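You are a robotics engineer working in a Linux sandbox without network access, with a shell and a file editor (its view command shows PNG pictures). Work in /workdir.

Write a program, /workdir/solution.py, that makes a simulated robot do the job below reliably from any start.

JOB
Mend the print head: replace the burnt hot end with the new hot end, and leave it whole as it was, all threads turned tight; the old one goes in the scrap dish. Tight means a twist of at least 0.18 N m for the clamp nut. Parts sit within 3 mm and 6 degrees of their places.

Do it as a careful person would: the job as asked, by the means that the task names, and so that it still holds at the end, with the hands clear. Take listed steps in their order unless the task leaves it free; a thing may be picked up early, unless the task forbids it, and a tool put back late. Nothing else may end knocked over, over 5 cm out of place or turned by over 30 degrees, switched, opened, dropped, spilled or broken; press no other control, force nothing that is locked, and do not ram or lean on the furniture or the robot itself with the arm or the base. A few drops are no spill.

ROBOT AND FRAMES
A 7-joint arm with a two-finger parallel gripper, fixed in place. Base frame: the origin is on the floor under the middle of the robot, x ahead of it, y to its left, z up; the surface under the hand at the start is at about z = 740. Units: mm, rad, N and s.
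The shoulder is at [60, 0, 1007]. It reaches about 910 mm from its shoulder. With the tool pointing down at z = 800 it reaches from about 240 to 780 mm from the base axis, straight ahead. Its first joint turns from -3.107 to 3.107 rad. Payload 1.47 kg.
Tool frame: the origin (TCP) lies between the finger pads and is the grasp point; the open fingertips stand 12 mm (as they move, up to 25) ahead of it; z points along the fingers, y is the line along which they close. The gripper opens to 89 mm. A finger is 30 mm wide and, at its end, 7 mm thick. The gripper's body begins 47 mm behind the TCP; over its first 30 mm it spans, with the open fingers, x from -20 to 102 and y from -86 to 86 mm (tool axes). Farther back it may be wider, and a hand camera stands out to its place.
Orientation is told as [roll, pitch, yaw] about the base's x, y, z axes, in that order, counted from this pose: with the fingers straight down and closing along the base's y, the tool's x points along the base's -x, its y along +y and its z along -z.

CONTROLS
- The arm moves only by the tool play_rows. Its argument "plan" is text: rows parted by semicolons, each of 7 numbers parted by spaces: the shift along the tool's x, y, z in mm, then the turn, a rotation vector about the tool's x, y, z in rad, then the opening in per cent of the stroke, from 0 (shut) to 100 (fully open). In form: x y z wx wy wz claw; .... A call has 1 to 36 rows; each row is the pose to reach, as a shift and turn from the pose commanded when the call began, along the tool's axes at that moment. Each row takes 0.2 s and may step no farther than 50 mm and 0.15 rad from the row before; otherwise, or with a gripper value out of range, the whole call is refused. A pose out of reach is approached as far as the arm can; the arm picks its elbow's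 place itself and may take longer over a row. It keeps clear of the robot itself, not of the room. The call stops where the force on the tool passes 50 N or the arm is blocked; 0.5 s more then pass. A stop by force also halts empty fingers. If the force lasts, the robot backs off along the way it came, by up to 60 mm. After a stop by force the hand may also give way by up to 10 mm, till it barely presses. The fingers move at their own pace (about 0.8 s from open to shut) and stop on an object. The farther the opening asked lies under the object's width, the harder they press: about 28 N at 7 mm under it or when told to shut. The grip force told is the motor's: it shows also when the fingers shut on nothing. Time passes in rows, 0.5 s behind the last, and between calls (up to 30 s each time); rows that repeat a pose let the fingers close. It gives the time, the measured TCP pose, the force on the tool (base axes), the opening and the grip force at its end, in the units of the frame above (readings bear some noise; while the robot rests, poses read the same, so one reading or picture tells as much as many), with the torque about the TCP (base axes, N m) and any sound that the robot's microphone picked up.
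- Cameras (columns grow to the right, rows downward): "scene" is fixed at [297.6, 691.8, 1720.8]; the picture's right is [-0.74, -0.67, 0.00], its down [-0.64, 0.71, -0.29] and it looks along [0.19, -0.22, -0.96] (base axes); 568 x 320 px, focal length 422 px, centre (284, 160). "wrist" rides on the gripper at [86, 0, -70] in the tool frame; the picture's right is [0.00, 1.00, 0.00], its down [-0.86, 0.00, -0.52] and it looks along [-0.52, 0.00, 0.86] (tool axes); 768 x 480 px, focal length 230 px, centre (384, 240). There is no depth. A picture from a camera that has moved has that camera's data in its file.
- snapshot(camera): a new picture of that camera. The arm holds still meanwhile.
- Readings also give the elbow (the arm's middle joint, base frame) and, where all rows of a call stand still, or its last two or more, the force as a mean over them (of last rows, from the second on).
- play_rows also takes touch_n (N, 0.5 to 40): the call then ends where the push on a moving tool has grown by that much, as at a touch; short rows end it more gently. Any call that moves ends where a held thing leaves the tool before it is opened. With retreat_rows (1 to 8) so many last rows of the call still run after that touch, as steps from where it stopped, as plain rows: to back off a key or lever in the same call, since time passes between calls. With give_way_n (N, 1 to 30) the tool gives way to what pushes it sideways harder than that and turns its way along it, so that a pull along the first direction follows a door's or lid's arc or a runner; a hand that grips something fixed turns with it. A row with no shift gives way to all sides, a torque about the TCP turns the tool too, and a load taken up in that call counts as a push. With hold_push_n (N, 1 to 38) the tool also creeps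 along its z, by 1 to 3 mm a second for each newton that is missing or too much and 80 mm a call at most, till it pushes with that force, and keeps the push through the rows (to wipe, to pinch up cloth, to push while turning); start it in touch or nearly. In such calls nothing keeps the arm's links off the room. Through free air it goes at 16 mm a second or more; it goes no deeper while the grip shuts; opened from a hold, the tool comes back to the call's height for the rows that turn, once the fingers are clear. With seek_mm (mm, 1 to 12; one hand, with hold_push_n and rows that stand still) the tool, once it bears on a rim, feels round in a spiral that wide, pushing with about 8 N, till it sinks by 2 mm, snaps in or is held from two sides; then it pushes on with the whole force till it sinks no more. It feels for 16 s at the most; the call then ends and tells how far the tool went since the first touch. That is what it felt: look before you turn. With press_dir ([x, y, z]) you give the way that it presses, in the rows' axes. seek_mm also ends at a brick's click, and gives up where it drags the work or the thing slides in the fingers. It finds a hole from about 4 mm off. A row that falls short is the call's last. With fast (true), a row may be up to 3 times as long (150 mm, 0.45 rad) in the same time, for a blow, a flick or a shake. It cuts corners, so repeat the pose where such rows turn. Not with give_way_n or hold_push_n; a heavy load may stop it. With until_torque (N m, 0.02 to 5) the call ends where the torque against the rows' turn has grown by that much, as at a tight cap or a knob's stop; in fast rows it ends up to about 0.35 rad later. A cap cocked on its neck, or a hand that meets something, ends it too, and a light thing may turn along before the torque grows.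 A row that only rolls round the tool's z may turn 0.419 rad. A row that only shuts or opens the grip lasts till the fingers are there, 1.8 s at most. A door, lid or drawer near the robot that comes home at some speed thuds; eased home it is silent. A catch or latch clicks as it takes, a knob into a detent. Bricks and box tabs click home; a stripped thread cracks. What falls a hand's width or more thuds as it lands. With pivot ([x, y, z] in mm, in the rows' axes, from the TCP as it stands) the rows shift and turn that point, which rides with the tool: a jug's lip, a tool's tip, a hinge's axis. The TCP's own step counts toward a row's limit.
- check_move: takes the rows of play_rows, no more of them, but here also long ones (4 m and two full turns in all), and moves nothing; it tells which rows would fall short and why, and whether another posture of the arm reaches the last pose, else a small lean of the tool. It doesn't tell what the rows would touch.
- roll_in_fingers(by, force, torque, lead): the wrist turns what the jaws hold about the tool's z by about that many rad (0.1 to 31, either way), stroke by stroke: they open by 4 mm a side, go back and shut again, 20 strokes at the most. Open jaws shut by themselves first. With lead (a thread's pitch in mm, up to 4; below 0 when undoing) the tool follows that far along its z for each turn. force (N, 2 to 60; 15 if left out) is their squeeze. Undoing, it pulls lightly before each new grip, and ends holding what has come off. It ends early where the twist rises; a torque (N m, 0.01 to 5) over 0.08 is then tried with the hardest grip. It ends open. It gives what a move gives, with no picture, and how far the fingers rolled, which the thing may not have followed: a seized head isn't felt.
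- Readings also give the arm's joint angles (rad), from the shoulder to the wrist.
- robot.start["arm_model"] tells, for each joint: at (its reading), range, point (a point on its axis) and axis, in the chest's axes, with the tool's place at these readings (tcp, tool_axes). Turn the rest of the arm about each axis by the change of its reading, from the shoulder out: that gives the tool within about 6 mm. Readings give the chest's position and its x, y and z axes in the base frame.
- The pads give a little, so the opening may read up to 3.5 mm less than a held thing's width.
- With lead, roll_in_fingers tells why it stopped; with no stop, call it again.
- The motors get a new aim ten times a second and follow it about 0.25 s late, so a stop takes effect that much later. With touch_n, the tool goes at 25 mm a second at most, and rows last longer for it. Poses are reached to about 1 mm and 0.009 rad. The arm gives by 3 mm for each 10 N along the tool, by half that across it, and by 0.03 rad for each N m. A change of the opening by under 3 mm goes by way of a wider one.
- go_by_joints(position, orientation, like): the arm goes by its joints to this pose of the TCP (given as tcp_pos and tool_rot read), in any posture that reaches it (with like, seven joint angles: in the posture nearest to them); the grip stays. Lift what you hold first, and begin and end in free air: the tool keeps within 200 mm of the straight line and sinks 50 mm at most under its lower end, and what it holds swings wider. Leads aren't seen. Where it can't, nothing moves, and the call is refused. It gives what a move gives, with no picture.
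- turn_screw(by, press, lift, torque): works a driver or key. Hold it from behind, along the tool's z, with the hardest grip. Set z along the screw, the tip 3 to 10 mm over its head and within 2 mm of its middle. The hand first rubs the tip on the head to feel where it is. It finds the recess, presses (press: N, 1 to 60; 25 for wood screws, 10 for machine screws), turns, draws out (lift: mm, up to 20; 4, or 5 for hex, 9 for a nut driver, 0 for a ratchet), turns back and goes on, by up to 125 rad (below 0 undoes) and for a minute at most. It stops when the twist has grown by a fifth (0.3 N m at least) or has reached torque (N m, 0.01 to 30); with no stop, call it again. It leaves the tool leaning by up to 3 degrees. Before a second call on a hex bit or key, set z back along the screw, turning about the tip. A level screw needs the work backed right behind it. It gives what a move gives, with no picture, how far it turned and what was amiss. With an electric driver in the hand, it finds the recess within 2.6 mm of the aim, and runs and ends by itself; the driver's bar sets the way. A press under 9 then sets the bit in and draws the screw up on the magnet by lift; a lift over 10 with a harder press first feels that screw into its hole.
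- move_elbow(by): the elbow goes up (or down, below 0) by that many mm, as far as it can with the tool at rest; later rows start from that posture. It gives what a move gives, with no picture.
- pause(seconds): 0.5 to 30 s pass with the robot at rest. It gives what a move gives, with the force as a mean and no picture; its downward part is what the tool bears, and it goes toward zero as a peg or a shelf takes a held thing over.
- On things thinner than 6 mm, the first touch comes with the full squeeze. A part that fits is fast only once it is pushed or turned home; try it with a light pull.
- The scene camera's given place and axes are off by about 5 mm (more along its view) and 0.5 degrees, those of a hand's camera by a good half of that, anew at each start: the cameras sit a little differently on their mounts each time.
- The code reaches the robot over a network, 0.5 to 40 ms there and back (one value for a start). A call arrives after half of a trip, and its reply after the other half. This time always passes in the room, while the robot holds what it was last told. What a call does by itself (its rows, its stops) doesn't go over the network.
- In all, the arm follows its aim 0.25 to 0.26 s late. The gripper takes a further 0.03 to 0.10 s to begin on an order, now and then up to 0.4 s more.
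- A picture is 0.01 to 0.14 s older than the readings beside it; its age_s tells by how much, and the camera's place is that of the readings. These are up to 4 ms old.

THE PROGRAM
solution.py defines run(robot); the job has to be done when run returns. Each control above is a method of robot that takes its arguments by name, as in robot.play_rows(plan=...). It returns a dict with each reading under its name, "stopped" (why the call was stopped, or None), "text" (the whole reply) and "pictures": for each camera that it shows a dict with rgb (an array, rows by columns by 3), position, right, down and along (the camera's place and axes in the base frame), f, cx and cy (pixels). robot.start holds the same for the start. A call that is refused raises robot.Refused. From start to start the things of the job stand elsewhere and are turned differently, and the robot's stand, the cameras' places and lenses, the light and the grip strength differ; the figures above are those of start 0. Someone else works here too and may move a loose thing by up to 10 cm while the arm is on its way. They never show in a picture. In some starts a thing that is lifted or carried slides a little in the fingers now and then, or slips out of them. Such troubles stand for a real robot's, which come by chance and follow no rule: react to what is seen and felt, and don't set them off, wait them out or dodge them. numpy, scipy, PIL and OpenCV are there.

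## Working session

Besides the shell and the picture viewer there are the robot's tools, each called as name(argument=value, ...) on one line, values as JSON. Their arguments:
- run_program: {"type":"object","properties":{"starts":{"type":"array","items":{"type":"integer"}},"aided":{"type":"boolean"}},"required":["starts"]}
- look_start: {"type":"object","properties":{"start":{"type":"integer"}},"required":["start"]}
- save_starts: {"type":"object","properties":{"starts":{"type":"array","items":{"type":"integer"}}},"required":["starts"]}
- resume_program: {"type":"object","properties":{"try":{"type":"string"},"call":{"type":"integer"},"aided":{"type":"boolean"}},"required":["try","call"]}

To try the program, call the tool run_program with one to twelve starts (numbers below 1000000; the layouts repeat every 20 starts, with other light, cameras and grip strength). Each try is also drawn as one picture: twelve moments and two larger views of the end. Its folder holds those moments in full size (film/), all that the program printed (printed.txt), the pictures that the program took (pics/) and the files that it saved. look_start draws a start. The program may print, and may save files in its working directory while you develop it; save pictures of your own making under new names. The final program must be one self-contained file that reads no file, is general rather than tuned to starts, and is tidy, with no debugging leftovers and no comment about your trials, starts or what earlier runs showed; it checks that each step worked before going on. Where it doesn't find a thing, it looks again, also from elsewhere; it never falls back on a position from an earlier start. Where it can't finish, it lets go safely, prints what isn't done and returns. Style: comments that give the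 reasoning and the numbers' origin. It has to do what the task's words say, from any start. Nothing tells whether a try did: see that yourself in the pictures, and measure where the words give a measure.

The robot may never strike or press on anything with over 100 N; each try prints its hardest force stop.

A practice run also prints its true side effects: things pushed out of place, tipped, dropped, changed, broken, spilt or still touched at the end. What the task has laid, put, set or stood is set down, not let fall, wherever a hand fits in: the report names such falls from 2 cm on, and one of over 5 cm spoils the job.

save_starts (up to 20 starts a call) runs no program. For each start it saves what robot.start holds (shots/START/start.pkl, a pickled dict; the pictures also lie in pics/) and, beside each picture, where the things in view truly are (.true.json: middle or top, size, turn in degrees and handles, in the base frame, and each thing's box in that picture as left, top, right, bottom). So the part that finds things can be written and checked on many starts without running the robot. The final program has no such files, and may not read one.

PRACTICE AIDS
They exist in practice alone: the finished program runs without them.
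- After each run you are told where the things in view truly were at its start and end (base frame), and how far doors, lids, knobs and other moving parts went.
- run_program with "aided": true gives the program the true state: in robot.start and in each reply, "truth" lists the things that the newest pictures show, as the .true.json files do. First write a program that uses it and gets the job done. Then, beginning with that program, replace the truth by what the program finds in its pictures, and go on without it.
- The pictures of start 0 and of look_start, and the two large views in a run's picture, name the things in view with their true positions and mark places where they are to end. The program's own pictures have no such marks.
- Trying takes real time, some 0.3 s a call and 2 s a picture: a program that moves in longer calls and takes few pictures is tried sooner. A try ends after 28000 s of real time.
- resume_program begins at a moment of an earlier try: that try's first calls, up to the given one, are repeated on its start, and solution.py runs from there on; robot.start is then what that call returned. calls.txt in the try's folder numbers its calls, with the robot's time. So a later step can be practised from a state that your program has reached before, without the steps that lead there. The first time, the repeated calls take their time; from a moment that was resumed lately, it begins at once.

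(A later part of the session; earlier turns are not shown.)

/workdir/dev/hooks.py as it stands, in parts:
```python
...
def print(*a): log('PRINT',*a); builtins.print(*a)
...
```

View /tmp/nuts.png

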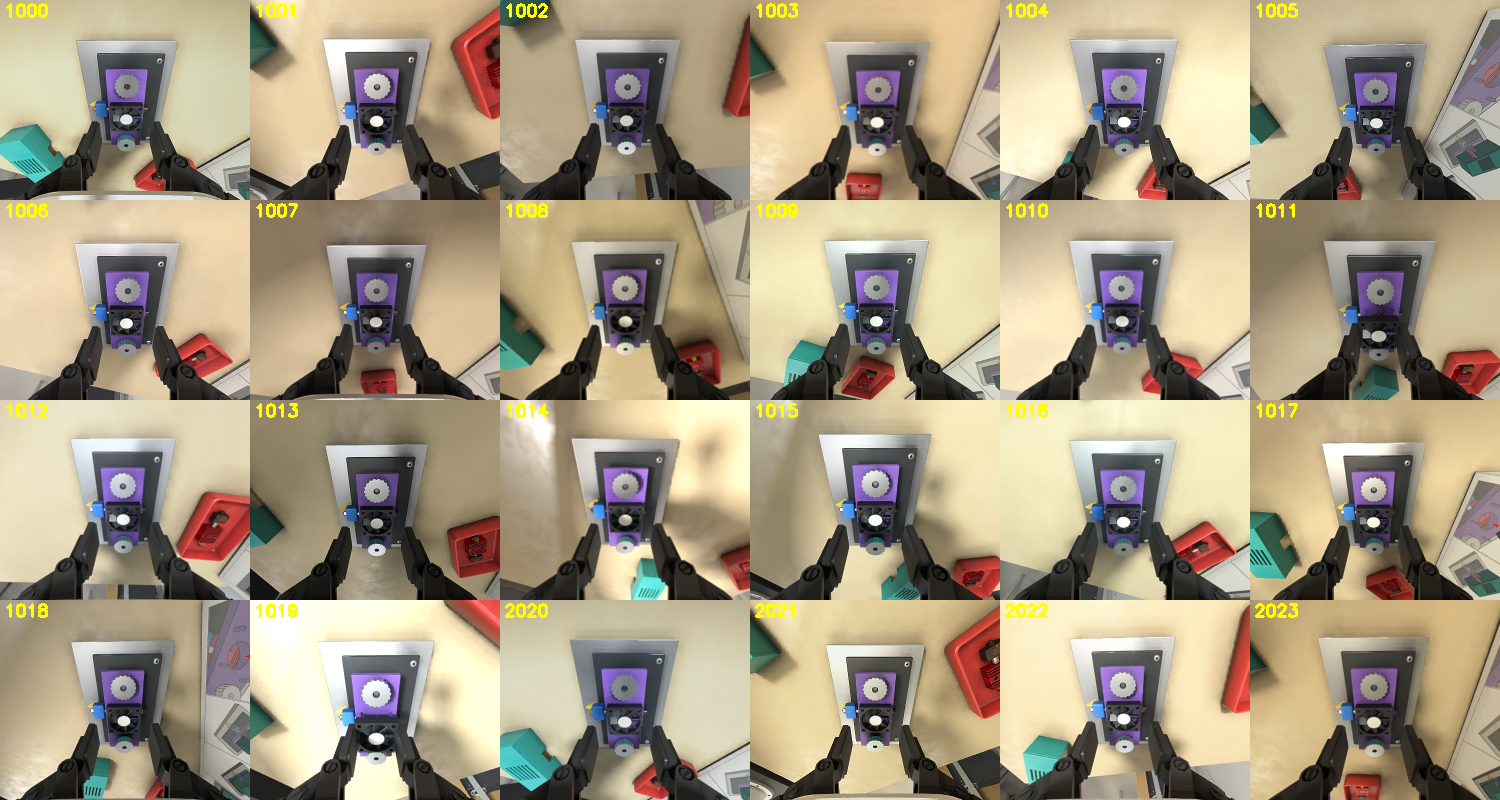

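run_program(starts=[53104,53106,53107,53108,53109,53110,53111,53113,53114,53116,53117,53119], aided=false)

```text
start 53104: the program ran to its end; ended at 805 s after 281 calls; force stops 0; side effects: none; picture: runs/039_start53104/film.png
truly, at the start (base frame, mm): print head stand middle [463.0, 393.0, 765.0], turned -56.0 degrees; new hot end middle [507.0, 563.0, 747.0], turned 129.0 degrees; cooling fan middle [463.0, 393.0, 785.0], turned -56.0 degrees; fan cowl middle [463.0, 393.0, 779.0], turned -56.0 degrees; burnt hot end middle [455.0, 387.0, 765.0], turned -56.0 degrees; dish top [651.0, 273.0, 744.0], turned -70.0 degrees
truly, at the end (base frame, mm): print head stand middle [463.0, 392.0, 765.0], turned -56.0 degrees; new hot end middle [455.0, 387.0, 765.0], turned -56.0 degrees; clamp bar middle [462.0, 391.0, 780.0], turned -56.0 degrees; cooling fan middle [463.0, 391.0, 785.0], turned -56.0 degrees; fan cowl middle [463.0, 392.0, 779.0], turned -56.0 degrees; burnt hot end middle [650.0, 274.0, 751.0], turned 19.0 degrees; dish top [651.0, 273.0, 744.0], turned -70.0 degrees; scrap dish middle [651.0, 273.0, 754.0], turned -70.0 degrees; print head leaflet middle [870.0, 370.0, 873.0], turned -87.0 degrees; short spacer middle [495.0, 760.0, 745.0], turned -90.0 degrees; short spacer middle [545.0, 760.0, 745.0], turned -90.0 degrees; long spacer middle [595.0, 760.0, 751.0], turned -90.0 degrees
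Trying again: the new hot end slipped out of the fingers.
The new hot end is in, the head is whole and tight, and the burnt one is in the scrap dish.

start 53106: the program ran to its end; ended at 851 s after 269 calls; force stops 0; side effects: none; picture: runs/039_start53106/film.png
truly, at the start (base frame, mm): print head stand middle [573.0, 46.0, 765.0], turned -65.0 degrees; new hot end middle [726.0, 319.0, 747.0], turned 171.0 degrees; cooling fan middle [573.0, 46.0, 785.0], turned -65.0 degrees; fan cowl middle [573.0, 46.0, 779.0], turned -65.0 degrees; burnt hot end middle [564.0, 42.0, 765.0], turned -65.0 degrees; dish top [747.0, -16.0, 744.0], turned -103.0 degrees; short spacer middle [595.0, 460.0, 745.0], turned -90.0 degrees
truly, at the end (base frame, mm): print head stand middle [572.0, 46.0, 765.0], turned -65.0 degrees; new hot end middle [564.0, 42.0, 765.0], turned -65.0 degrees; clamp bar middle [572.0, 46.0, 780.0], turned -65.0 degrees; cooling fan middle [572.0, 46.0, 785.0], turned -65.0 degrees; fan cowl middle [572.0, 46.0, 779.0], turned -65.0 degrees; burnt hot end middle [749.0, -18.0, 751.0], turned 167.0 degrees; dish top [747.0, -16.0, 744.0], turned -103.0 degrees; scrap dish middle [747.0, -16.0, 754.0], turned -103.0 degrees; print head leaflet middle [968.0, 101.0, 873.0], turned -89.0 degrees
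The new hot end is in, the head is whole and tight, and the burnt one is in the scrap dish.

start 53107: the program ran to its end; ended at 691 s after 245 calls; force stops 0; side effects: none; picture: runs/039_start53107/film.png
truly, at the start (base frame, mm): print head stand middle [492.0, 137.0, 765.0], turned -72.0 degrees; new hot end middle [678.0, 94.0, 747.0], turned -160.0 degrees; clamp bar middle [492.0, 137.0, 780.0], turned -72.0 degrees; cooling fan middle [493.0, 137.0, 785.0], turned -72.0 degrees; fan cowl middle [492.0, 137.0, 779.0], turned -72.0 degrees; burnt hot end middle [483.0, 134.0, 765.0], turned -72.0 degrees; dish top [578.0, -90.0, 744.0], turned -64.0 degrees; short spacer middle [495.0, 410.0, 745.0], turned -90.0 degrees; scrap dish middle [578.0, -90.0, 754.0], turned -64.0 degrees; short spacer middle [545.0, 410.0, 745.0], turned -90.0 degrees; long spacer middle [595.0, 410.0, 751.0], turned -90.0 degrees; pillar middle [495.0, 460.0, 757.0], turned -90.0 degrees; pillar middle [545.0, 460.0, 757.0], turned -90.0 degrees; thumb nut middle [650.0, 410.0, 747.0], turned -90.0 degrees; pillar middle [595.0, 460.0, 757.0], turned -90.0 degrees; pillar middle [645.0, 460.0, 757.0], turned -90.0 degrees
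truly, at the end (base frame, mm): print head stand middle [492.0, 138.0, 765.0], turned -72.0 degrees; new hot end middle [483.0, 135.0, 765.0], turned -72.0 degrees; clamp bar middle [492.0, 137.0, 780.0], turned -72.0 degrees; cooling fan middle [492.0, 138.0, 785.0], turned -72.0 degrees; fan cowl middle [492.0, 138.0, 779.0], turned -71.0 degrees; burnt hot end middle [579.0, -93.0, 751.0], turned 26.0 degrees; dish top [579.0, -90.0, 744.0], turned -64.0 degrees; scrap dish middle [579.0, -90.0, 754.0], turned -64.0 degrees; short spacer middle [495.0, 410.0, 745.0], turned -90.0 degrees; short spacer middle [545.0, 410.0, 745.0], turned -90.0 degrees; long spacer middle [595.0, 410.0, 751.0], turned -90.0 degrees; thumb nut middle [650.0, 410.0, 747.0], turned -90.0 degrees; pillar middle [495.0, 460.0, 757.0], turned -90.0 degrees; pillar middle [545.0, 460.0, 757.0], turned -90.0 degrees; print head leaflet middle [855.0, 26.0, 873.0], turned -91.0 degrees; pillar middle [645.0, 460.0, 757.0], turned -90.0 degrees
The new hot end is in, the head is whole and tight, and the burnt one is in the scrap dish.

start 53108: the program ran to its end; ended at 824 s after 269 calls; force stops 0; side effects: none; picture: runs/039_start53108/film.png
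truly, at the start (base frame, mm): print head stand middle [701.0, 105.0, 765.0], turned -126.0 degrees; new hot end middle [527.0, 67.0, 747.0], turned 137.0 degrees; cooling fan middle [701.0, 105.0, 785.0], turned -126.0 degrees; fan cowl middle [701.0, 105.0, 779.0], turned -126.0 degrees; burnt hot end middle [694.0, 111.0, 765.0], turned -126.0 degrees; dish top [732.0, -105.0, 744.0], turned -103.0 degrees; short spacer middle [545.0, 410.0, 745.0], turned -90.0 degrees; pillar middle [545.0, 460.0, 757.0], turned -90.0 degrees
truly, at the end (base frame, mm): print head stand middle [701.0, 105.0, 765.0], turned -126.0 degrees; new hot end middle [694.0, 111.0, 765.0], turned -126.0 degrees; clamp bar middle [701.0, 106.0, 780.0], turned -126.0 degrees; cooling fan middle [701.0, 105.0, 785.0], turned -126.0 degrees; fan cowl middle [701.0, 105.0, 779.0], turned -126.0 degrees; burnt hot end middle [734.0, -106.0, 751.0], turned -13.0 degrees; dish top [732.0, -105.0, 744.0], turned -103.0 degrees; print head leaflet middle [920.0, 33.0, 873.0], turned -90.0 degrees; scrap dish middle [732.0, -105.0, 754.0], turned -103.0 degrees; thumb nut middle [700.0, 410.0, 747.0], turned -90.0 degrees; long spacer middle [645.0, 410.0, 751.0], turned -90.0 degrees; short spacer middle [545.0, 410.0, 745.0], turned -90.0 degrees; pillar middle [695.0, 460.0, 757.0], turned -90.0 degrees; thumb nut middle [750.0, 455.0, 747.0], turned -90.0 degrees; pillar middle [645.0, 460.0, 757.0], turned -90.0 degrees; pillar middle [595.0, 460.0, 757.0], turned -90.0 degrees
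Trying again: the cowl slipped out of the fingers.
The new hot end is in, the head is whole and tight, and the burnt one is in the scrap dish.

start 53109: the program ran to its end; ended at 209 s after 111 calls; force stops 0; side effects: none; picture: runs/039_start53109/film.png
truly, at the start (base frame, mm): print head stand middle [540.0, 53.0, 765.0], turned -65.0 degrees; new hot end middle [564.0, 229.0, 747.0], turned -155.0 degrees; clamp bar middle [540.0, 53.0, 780.0], turned -65.0 degrees; cooling fan middle [540.0, 53.0, 785.0], turned -65.0 degrees; fan cowl middle [540.0, 53.0, 779.0], turned -65.0 degrees; burnt hot end middle [532.0, 49.0, 765.0], turned -65.0 degrees; dish top [605.0, -136.0, 744.0], turned -92.0 degrees; scrap dish middle [605.0, -136.0, 754.0], turned -92.0 degrees; print head leaflet middle [852.0, 2.0, 873.0], turned -89.0 degrees
truly, at the end (base frame, mm): print head stand middle [540.0, 53.0, 765.0], turned -65.0 degrees; new hot end middle [564.0, 229.0, 747.0], turned -155.0 degrees; clamp bar middle [540.0, 53.0, 780.0], turned -65.0 degrees; cooling fan middle [540.0, 53.0, 785.0], turned -65.0 degrees; fan cowl middle [540.0, 53.0, 779.0], turned -65.0 degrees; burnt hot end middle [532.0, 49.0, 765.0], turned -65.0 degrees; dish top [605.0, -136.0, 744.0], turned -92.0 degrees; scrap dish middle [605.0, -136.0, 754.0], turned -92.0 degrees; print head leaflet middle [852.0, 2.0, 873.0], turned -89.0 degrees
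Stopped: the print head is nowhere to be seen. Not done: find the print head; take off the cowl; take off the fan; take off the first nut; take off the second nut; take off the clamp bar; put the burnt hot end into the scrap dish; fit the new hot end; fit the clamp bar; fit the first nut; fit the second nut; fit the fan; fit the cowl.

start 53110: the program ran to its end; ended at 872 s after 304 calls; force stops 0; side effects: none; picture: runs/039_start53110/film.png
truly, at the start (base frame, mm): print head stand middle [570.0, 192.0, 765.0], turned -73.0 degrees; new hot end middle [768.0, 405.0, 747.0], turned -34.0 degrees; cooling fan middle [570.0, 192.0, 785.0], turned -73.0 degrees; fan cowl middle [570.0, 192.0, 779.0], turned -73.0 degrees; burnt hot end middle [561.0, 189.0, 765.0], turned -73.0 degrees; dish top [724.0, 49.0, 744.0], turned -93.0 degrees; short spacer middle [545.0, 510.0, 745.0], turned -90.0 degrees; pillar middle [545.0, 560.0, 757.0], turned -90.0 degrees
truly, at the end (base frame, mm): print head stand middle [570.0, 192.0, 765.0], turned -73.0 degrees; new hot end middle [560.0, 189.0, 765.0], turned 107.0 degrees; clamp bar middle [569.0, 192.0, 780.0], turned -73.0 degrees; cooling fan middle [569.0, 192.0, 785.0], turned -73.0 degrees; fan cowl middle [570.0, 192.0, 779.0], turned -73.0 degrees; burnt hot end middle [725.0, 48.0, 751.0], turned 177.0 degrees; dish top [724.0, 49.0, 744.0], turned -93.0 degrees; scrap dish middle [724.0, 49.0, 754.0], turned -93.0 degrees; print head leaflet middle [905.0, 103.0, 873.0], turned -90.0 degrees; short spacer middle [595.0, 510.0, 745.0], turned -90.0 degrees; short spacer middle [545.0, 510.0, 745.0], turned -90.0 degrees; long spacer middle [645.0, 510.0, 751.0],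 turned -90.0 degrees; thumb nut middle [700.0, 510.0, 747.0], turned -90.0 degrees; pillar middle [595.0, 560.0, 757.0], turned -90.0 degrees; pillar middle [545.0, 560.0, 757.0], turned -90.0 degrees; pillar middle [645.0, 560.0, 757.0], turned -90.0 degrees
Trying again: the new hot end slipped out of the fingers.
Trying again: the cowl slipped out of the fingers.
The new hot end is in, the head is whole and tight, and the burnt one is in the scrap dish.

start 53111: the program ran to its end; ended at 715 s after 266 calls; force stops 0; side effects: none; picture: runs/039_start53111/film.png
truly, at the start (base frame, mm): print head stand middle [475.0, 117.0, 765.0], turned -80.0 degrees; new hot end middle [622.0, 103.0, 747.0], turned -86.0 degrees; clamp bar middle [475.0, 117.0, 780.0], turned -80.0 degrees; cooling fan middle [475.0, 117.0, 785.0], turned -80.0 degrees; fan cowl middle [475.0, 117.0, 779.0], turned -80.0 degrees; burnt hot end middle [465.0, 115.0, 765.0], turned -80.0 degrees; dish top [685.0, -12.0, 744.0], turned -75.0 degrees
truly, at the end (base frame, mm): print head stand middle [472.0, 116.0, 765.0], turned -80.0 degrees; new hot end middle [462.0, 113.0, 765.0], turned -79.0 degrees; clamp bar middle [472.0, 115.0, 780.0], turned -80.0 degrees; cooling fan middle [472.0, 116.0, 785.0], turned -79.0 degrees; fan cowl middle [472.0, 116.0, 779.0], turned -80.0 degrees; burnt hot end middle [687.0, -12.0, 751.0], turned -165.0 degrees; dish top [685.0, -12.0, 744.0], turned -75.0 degrees; scrap dish middle [685.0, -12.0, 754.0], turned -75.0 degrees; pillar middle [495.0, 460.0, 757.0], turned -90.0 degrees; thumb nut middle [650.0, 410.0, 747.0], turned -90.0 degrees; pillar middle [545.0, 460.0, 757.0], turned -90.0 degrees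; pillar middle [595.0, 460.0, 757.0], turned -90.0 degrees; pillar middle [645.0, 460.0, 757.0], turned -90.0 degrees; print head leaflet middle [877.0, -46.0, 873.0], turned -91.0 degrees
Trying again: the cowl slipped out of the fingers.
The new hot end is in, the head is whole and tight, and the burnt one is in the scrap dish.

start 53113: the program ran to its end; ended at 680 s after 270 calls; force stops 0; side effects: none; picture: runs/039_start53113/film.png
truly, at the start (base frame, mm): print head stand middle [619.0, 239.0, 765.0], turned -99.0 degrees; new hot end middle [596.0, 408.0, 747.0], turned 73.0 degrees; cooling fan middle [619.0, 239.0, 785.0], turned -99.0 degrees; fan cowl middle [619.0, 239.0, 779.0], turned -99.0 degrees; burnt hot end middle [610.0, 241.0, 765.0], turned -99.0 degrees; dish top [792.0, 119.0, 744.0], turned -76.0 degrees; scrap dish middle [792.0, 119.0, 754.0], turned -76.0 degrees
truly, at the end (base frame, mm): print head stand middle [619.0, 239.0, 765.0], turned -99.0 degrees; new hot end middle [609.0, 241.0, 765.0], turned -99.0 degrees; clamp bar middle [619.0, 239.0, 780.0], turned -99.0 degrees; cooling fan middle [619.0, 239.0, 785.0], turned -99.0 degrees; fan cowl middle [619.0, 239.0, 779.0], turned -99.0 degrees; burnt hot end middle [792.0, 120.0, 751.0], turned 14.0 degrees; dish top [792.0, 119.0, 744.0], turned -76.0 degrees; scrap dish middle [792.0, 119.0, 754.0], turned -76.0 degrees; short spacer middle [595.0, 510.0, 745.0], turned -90.0 degrees; short spacer middle [645.0, 510.0, 745.0], turned -90.0 degrees; long spacer middle [695.0, 510.0, 751.0], turned -90.0 degrees; thumb nut middle [750.0, 510.0, 747.0], turned -90.0 degrees; pillar middle [595.0, 560.0, 757.0], turned -90.0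 degrees; pillar middle [645.0, 560.0, 757.0], turned -90.0 degrees; pillar middle [695.0, 560.0, 757.0], turned -90.0 degrees; print head leaflet middle [968.0, 123.0, 873.0], turned -89.0 degrees
The new hot end is in, the head is whole and tight, and the burnt one is in the scrap dish.

start 53114: the program ran to its end; ended at 715 s after 262 calls; force stops 0; side effects: none; picture: runs/039_start53114/film.png
truly, at the start (base frame, mm): print head stand middle [611.0, 337.0, 765.0], turned -143.0 degrees; new hot end middle [671.0, 179.0, 747.0], turned 92.0 degrees; cooling fan middle [611.0, 337.0, 785.0], turned -143.0 degrees; fan cowl middle [611.0, 337.0, 779.0], turned -143.0 degrees; burnt hot end middle [605.0, 345.0, 765.0], turned -143.0 degrees; dish top [648.0, 26.0, 744.0], turned -108.0 degrees
truly, at the end (base frame, mm): print head stand middle [611.0, 337.0, 765.0], turned -144.0 degrees; new hot end middle [605.0, 345.0, 765.0], turned -144.0 degrees; clamp bar middle [611.0, 337.0, 780.0], turned -143.0 degrees; cooling fan middle [611.0, 337.0, 785.0], turned -144.0 degrees; fan cowl middle [611.0, 337.0, 779.0], turned -144.0 degrees; burnt hot end middle [647.0, 27.0, 751.0], turned -18.0 degrees; dish top [648.0, 26.0, 744.0], turned -108.0 degrees; long spacer middle [645.0, 560.0, 751.0], turned -90.0 degrees; short spacer middle [595.0, 560.0, 745.0], turned -90.0 degrees; short spacer middle [545.0, 560.0, 745.0], turned -90.0 degrees; pillar middle [595.0, 610.0, 757.0], turned -90.0 degrees; pillar middle [645.0, 610.0, 757.0], turned -90.0 degrees; pillar middle [545.0, 610.0, 757.0], turned -90.0 degrees; pillar middle [695.0, 610.0, 757.0], turned -90.0 degrees; thumb nut middle [750.0, 605.0, 747.0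], turned -90.0 degrees; scrap dish middle [648.0, 26.0, 754.0], turned -108.0 degrees
The new hot end is in, the head is whole and tight, and the burnt one is in the scrap dish.

start 53116: the program ran to its end; ended at 758 s after 261 calls; force stops 0; side effects: none; picture: runs/039_start53116/film.png
truly, at the start (base frame, mm): print head stand middle [567.0, 86.0, 765.0], turned -59.0 degrees; new hot end middle [716.0, 314.0, 747.0], turned -102.0 degrees; clamp bar middle [567.0, 86.0, 780.0], turned -59.0 degrees; cooling fan middle [567.0, 86.0, 785.0], turned -59.0 degrees; fan cowl middle [567.0, 86.0, 779.0], turned -59.0 degrees; burnt hot end middle [559.0, 81.0, 765.0], turned -59.0 degrees; dish top [732.0, 62.0, 744.0], turned -102.0 degrees; scrap dish middle [732.0, 62.0, 754.0], turned -102.0 degrees
truly, at the end (base frame, mm): print head stand middle [566.0, 86.0, 765.0], turned -59.0 degrees; new hot end middle [559.0, 81.0, 765.0], turned -59.0 degrees; clamp bar middle [566.0, 86.0, 780.0], turned -59.0 degrees; cooling fan middle [566.0, 86.0, 785.0], turned -59.0 degrees; fan cowl middle [566.0, 86.0, 779.0], turned -59.0 degrees; burnt hot end middle [734.0, 62.0, 751.0], turned 168.0 degrees; dish top [732.0, 62.0, 744.0], turned -102.0 degrees; scrap dish middle [732.0, 62.0, 754.0], turned -102.0 degrees; print head leaflet middle [923.0, 87.0, 873.0], turned -89.0 degrees
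The new hot end is in, the head is whole and tight, and the burnt one is in the scrap dish.

start 53117: the program ran to its end; ended at 779 s after 274 calls; force stops 0; side effects: none; picture: runs/039_start53117/film.png
truly, at the start (base frame, mm): print head stand middle [720.0, 162.0, 765.0], turned -89.0 degrees; new hot end middle [541.0, 201.0, 747.0], turned -61.0 degrees; cooling fan middle [720.0, 162.0, 785.0], turned -89.0 degrees; fan cowl middle [720.0, 162.0, 779.0], turned -89.0 degrees; burnt hot end middle [710.0, 162.0, 765.0], turned -89.0 degrees; dish top [766.0, -72.0, 744.0], turned -56.0 degrees; short spacer middle [595.0, 410.0, 745.0], turned -90.0 degrees; pillar middle [595.0, 460.0, 757.0], turned -90.0 degrees; short spacer middle [645.0, 410.0, 745.0], turned -90.0 degrees
truly, at the end (base frame, mm): print head stand middle [719.0, 162.0, 765.0], turned -89.0 degrees; new hot end middle [710.0, 162.0, 765.0], turned -89.0 degrees; clamp bar middle [719.0, 162.0, 780.0], turned -90.0 degrees; cooling fan middle [719.0, 162.0, 785.0], turned -90.0 degrees; fan cowl middle [719.0, 162.0, 779.0], turned -90.0 degrees; burnt hot end middle [765.0, -73.0, 751.0], turned 33.0 degrees; dish top [767.0, -72.0, 744.0], turned -57.0 degrees; print head leaflet middle [955.0, 6.0, 873.0], turned -89.0 degrees; scrap dish middle [767.0, -72.0, 754.0], turned -57.0 degrees; long spacer middle [695.0, 410.0, 751.0], turned -90.0 degrees; thumb nut middle [750.0, 410.0, 747.0], turned -90.0 degrees; short spacer middle [645.0, 410.0, 745.0], turned -90.0 degrees; short spacer middle [595.0, 410.0, 745.0], turned -90.0 degrees; pillar middle [695.0, 460.0, 757.0], turned -90.0 degrees; pillar middle [745.0, 460.0, 757.0],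 turned -90.0 degrees; pillar middle [645.0, 460.0, 757.0], turned -90.0 degrees
The new hot end is in, the head is whole and tight, and the burnt one is in the scrap dish.

start 53119: the program ran to its end; ended at 735 s after 254 calls; force stops 0; side effects: none; picture: runs/039_start53119/film.png
truly, at the start (base frame, mm): print head stand middle [598.0, 96.0, 765.0], turned -126.0 degrees; new hot end middle [641.0, 398.0, 747.0], turned 12.0 degrees; clamp bar middle [598.0, 96.0, 780.0], turned -126.0 degrees; cooling fan middle [598.0, 96.0, 785.0], turned -126.0 degrees; fan cowl middle [598.0, 96.0, 779.0], turned -126.0 degrees; burnt hot end middle [590.0, 102.0, 765.0], turned -126.0 degrees; dish top [781.0, 119.0, 744.0], turned -64.0 degrees
truly, at the end (base frame, mm): print head stand middle [597.0, 96.0, 765.0], turned -127.0 degrees; new hot end middle [589.0, 103.0, 765.0], turned -126.0 degrees; clamp bar middle [597.0, 97.0, 780.0], turned -127.0 degrees; cooling fan middle [597.0, 96.0, 785.0], turned -127.0 degrees; fan cowl middle [597.0, 96.0, 779.0], turned -127.0 degrees; burnt hot end middle [780.0, 121.0, 751.0], turned 26.0 degrees; dish top [781.0, 119.0, 744.0], turned -64.0 degrees; scrap dish middle [781.0, 119.0, 754.0], turned -64.0 degrees; print head leaflet middle [983.0, 118.0, 873.0], turned -90.0 degrees
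The new hot end is in, the head is whole and tight, and the burnt one is in the scrap dish.
```

View /workdir/runs/039_start53109/film.png

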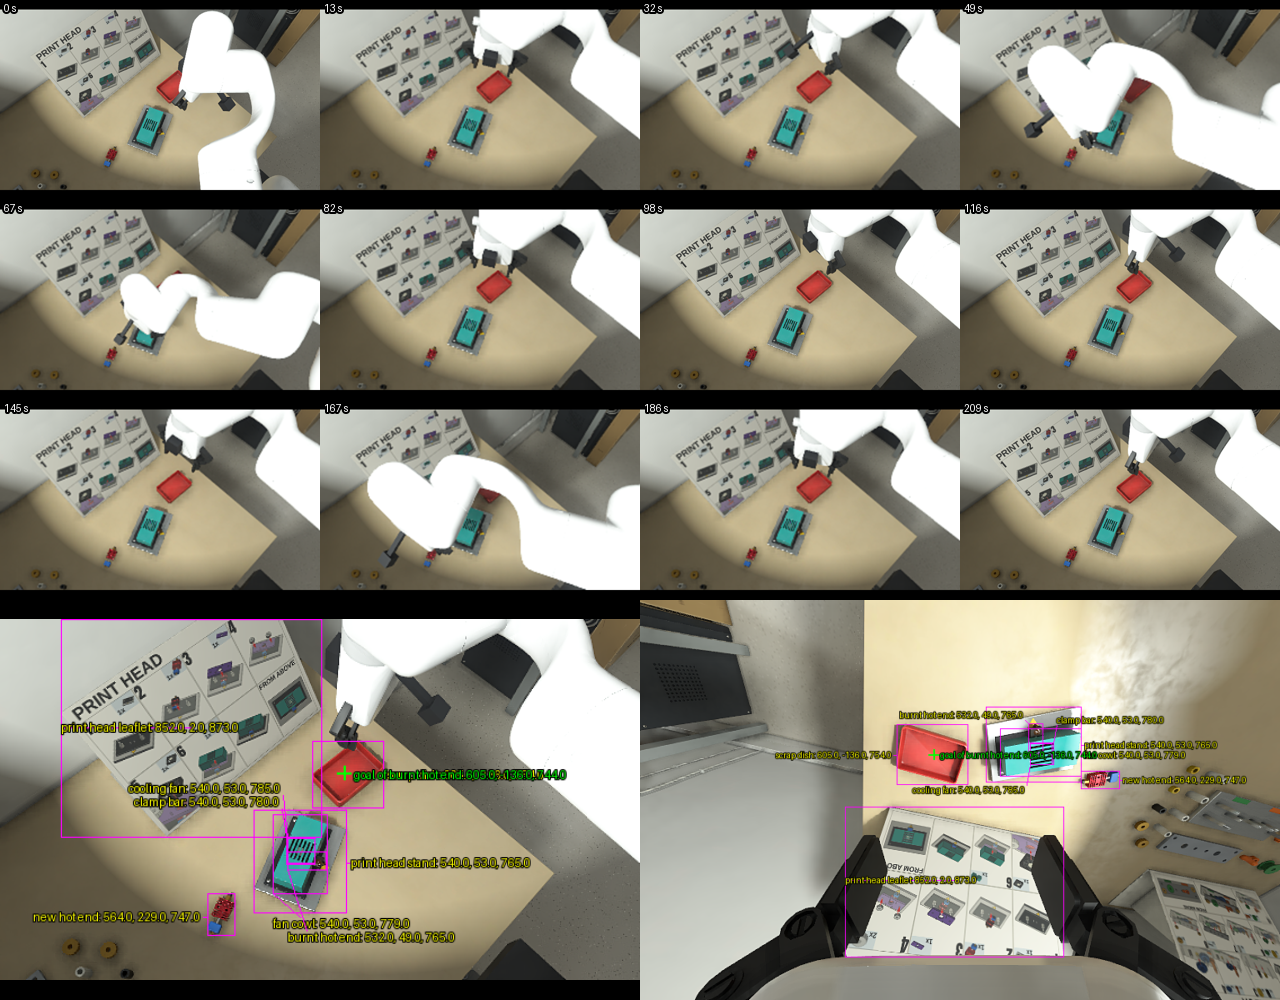

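```bash
cd /workdir && ls runs/039_start53109/pics/*.png | xargs -n1 basename | tr '\n' ' '; cat runs/039_start53109/pics/000_wrist.json; echo; python3 - <<'EOF'
import glob,cv2,numpy as np
P=sorted(glob.glob('runs/039_start53109/pics/*_wrist.png'))[:12]
T=[]
for p in P:
    t=cv2.resize(cv2.imread(p),(384,240),interpolation=cv2.INTER_AREA); cv2.putText(t,p[-13:-10],(4,16),0,0.55,(0,255,255),2); T.append(t)
cv2.imwrite('/tmp/m.png',np.vstack([np.hstack(T[i:i+4]) for i in range(0,12,4)]))
EOF
```

```text
000_scene.png 000_wrist.png 003_scene.png 005_wrist.png 009_wrist.png 013_wrist.png 017_wrist.png 021_wrist.png 022_scene.png 024_wrist.png 028_wrist.png 032_wrist.png 036_wrist.png 040_wrist.png 042_wrist.png 045_wrist.png 049_wrist.png 050_scene.png 052_wrist.png 056_wrist.png 060_wrist.png 064_wrist.png 066_wrist.png 067_scene.png 071_wrist.png 075_wrist.png 077_wrist.png 078_scene.png 082_wrist.png 085_wrist.png 090_wrist.png 094_wrist.png 097_wrist.png 098_scene.png 100_wrist.png 104_wrist.png 108_wrist.png 111_wrist.png 114_wrist.png 115_scene.png 117_wrist.png 121_wrist.png 123_wrist.png 124_scene.png 127_wrist.png 131_wrist.png 133_wrist.png {"position": [374.5, -48.4, 1100.0], "right": [0.0003, 1.0, 0.0008], "down": [0.8555, -0.0006, 0.5178], "along": [0.5178, 0.0006, -0.8555], "f": 230.4, "cx": 384.0, "cy": 240.0, "age_s": 0.034}
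```

View /tmp/m.png

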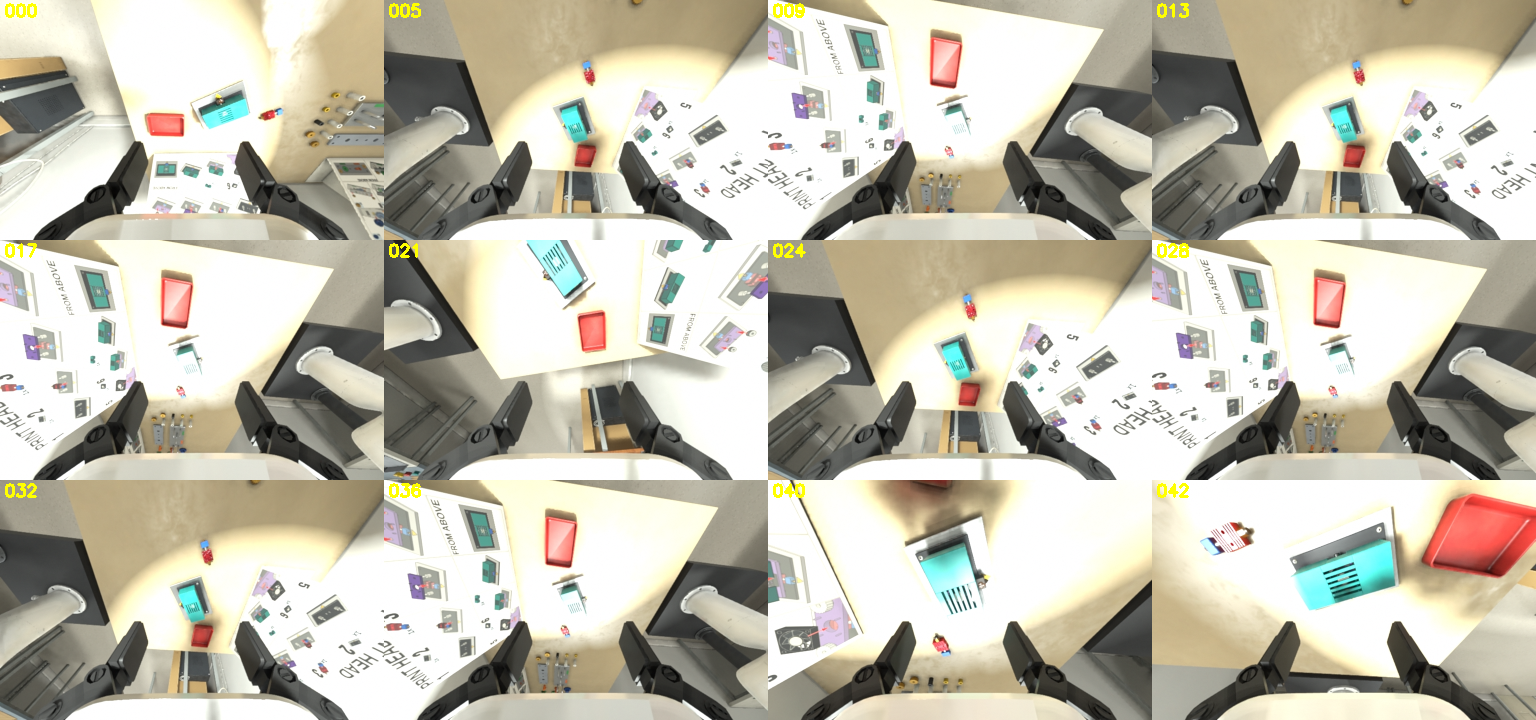

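```bash
cd /workdir && d=runs/039_start53110; python3 - <<'EOF'
import glob,cv2,numpy as np
P=sorted(glob.glob('runs/039_start53110/pics/*_wrist.png'))
print(len(P)); T=[]
for p in P[26:46]:
    t=cv2.resize(cv2.imread(p)[40:420,134:634],(300,228),interpolation=cv2.INTER_AREA); cv2.putText(t,p[-13:-10],(4,16),0,0.55,(0,255,255),2); T.append(t)
cv2.imwrite('/tmp/m.png',np.vstack([np.hstack(T[i:i+5]) for i in range(0,20,5)]))
EOF
```

```text
56
```

View /tmp/m.png

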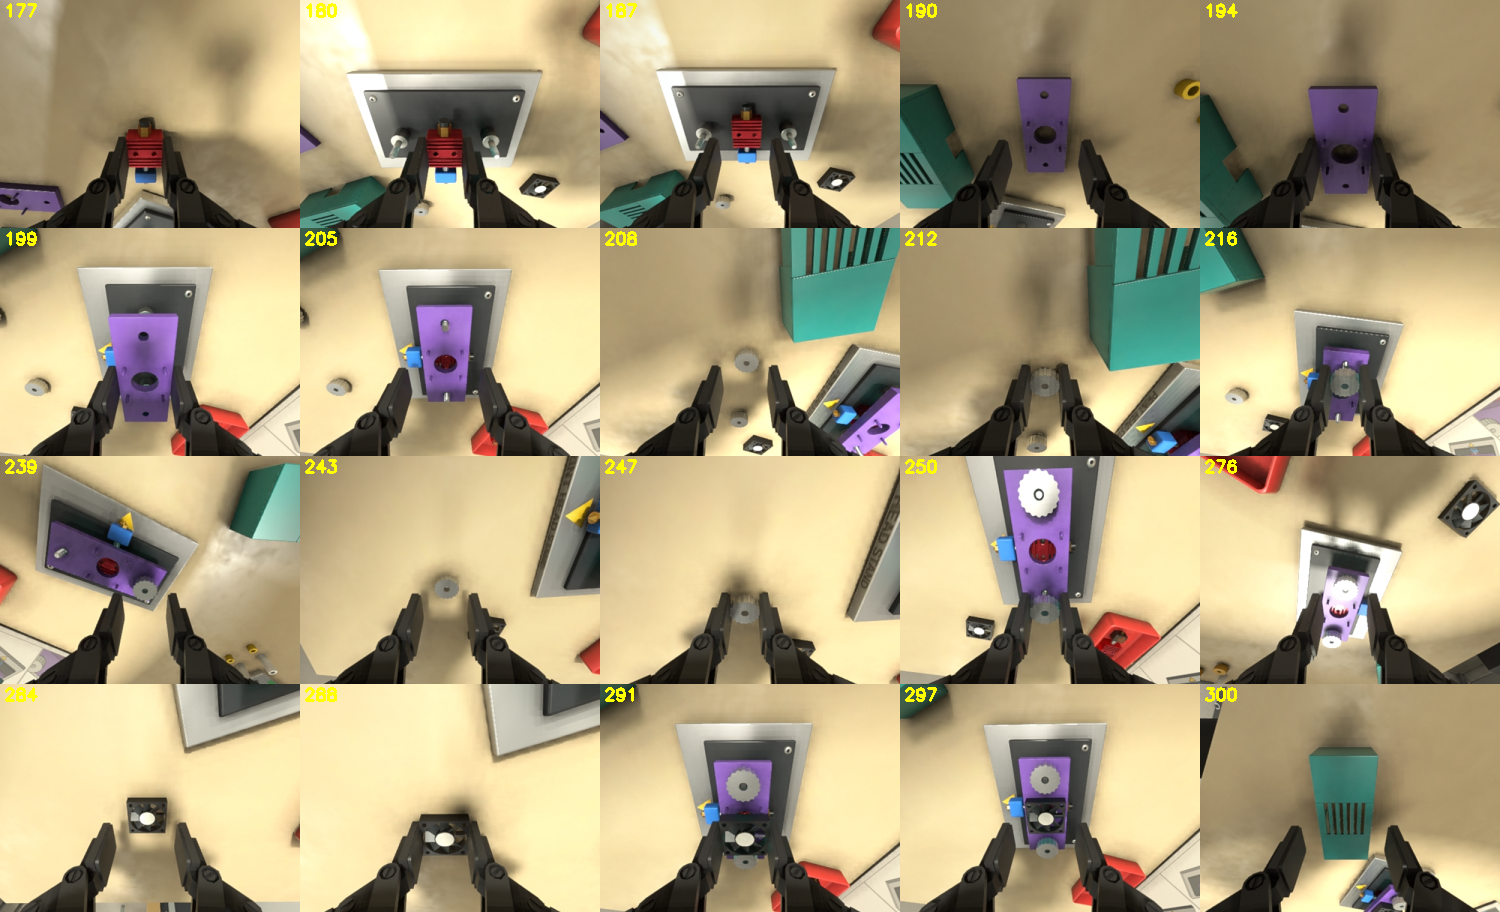

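```bash
cd /workdir && python3 - <<'EOF'
import glob,cv2,numpy as np
P=sorted(glob.glob('runs/039_start53110/pics/*_wrist.png'))
T=[]
for p in P[18:28]:
    t=cv2.resize(cv2.imread(p)[170:370,304:464],(320,400),interpolation=cv2.INTER_CUBIC); cv2.putText(t,p[-13:-10],(4,16),0,0.55,(0,255,255),2); T.append(t)
cv2.imwrite('/tmp/m.png',np.vstack([np.hstack(T[i:i+5]) for i in range(0,10,5)]))
EOF
```

```text
(no output)
```

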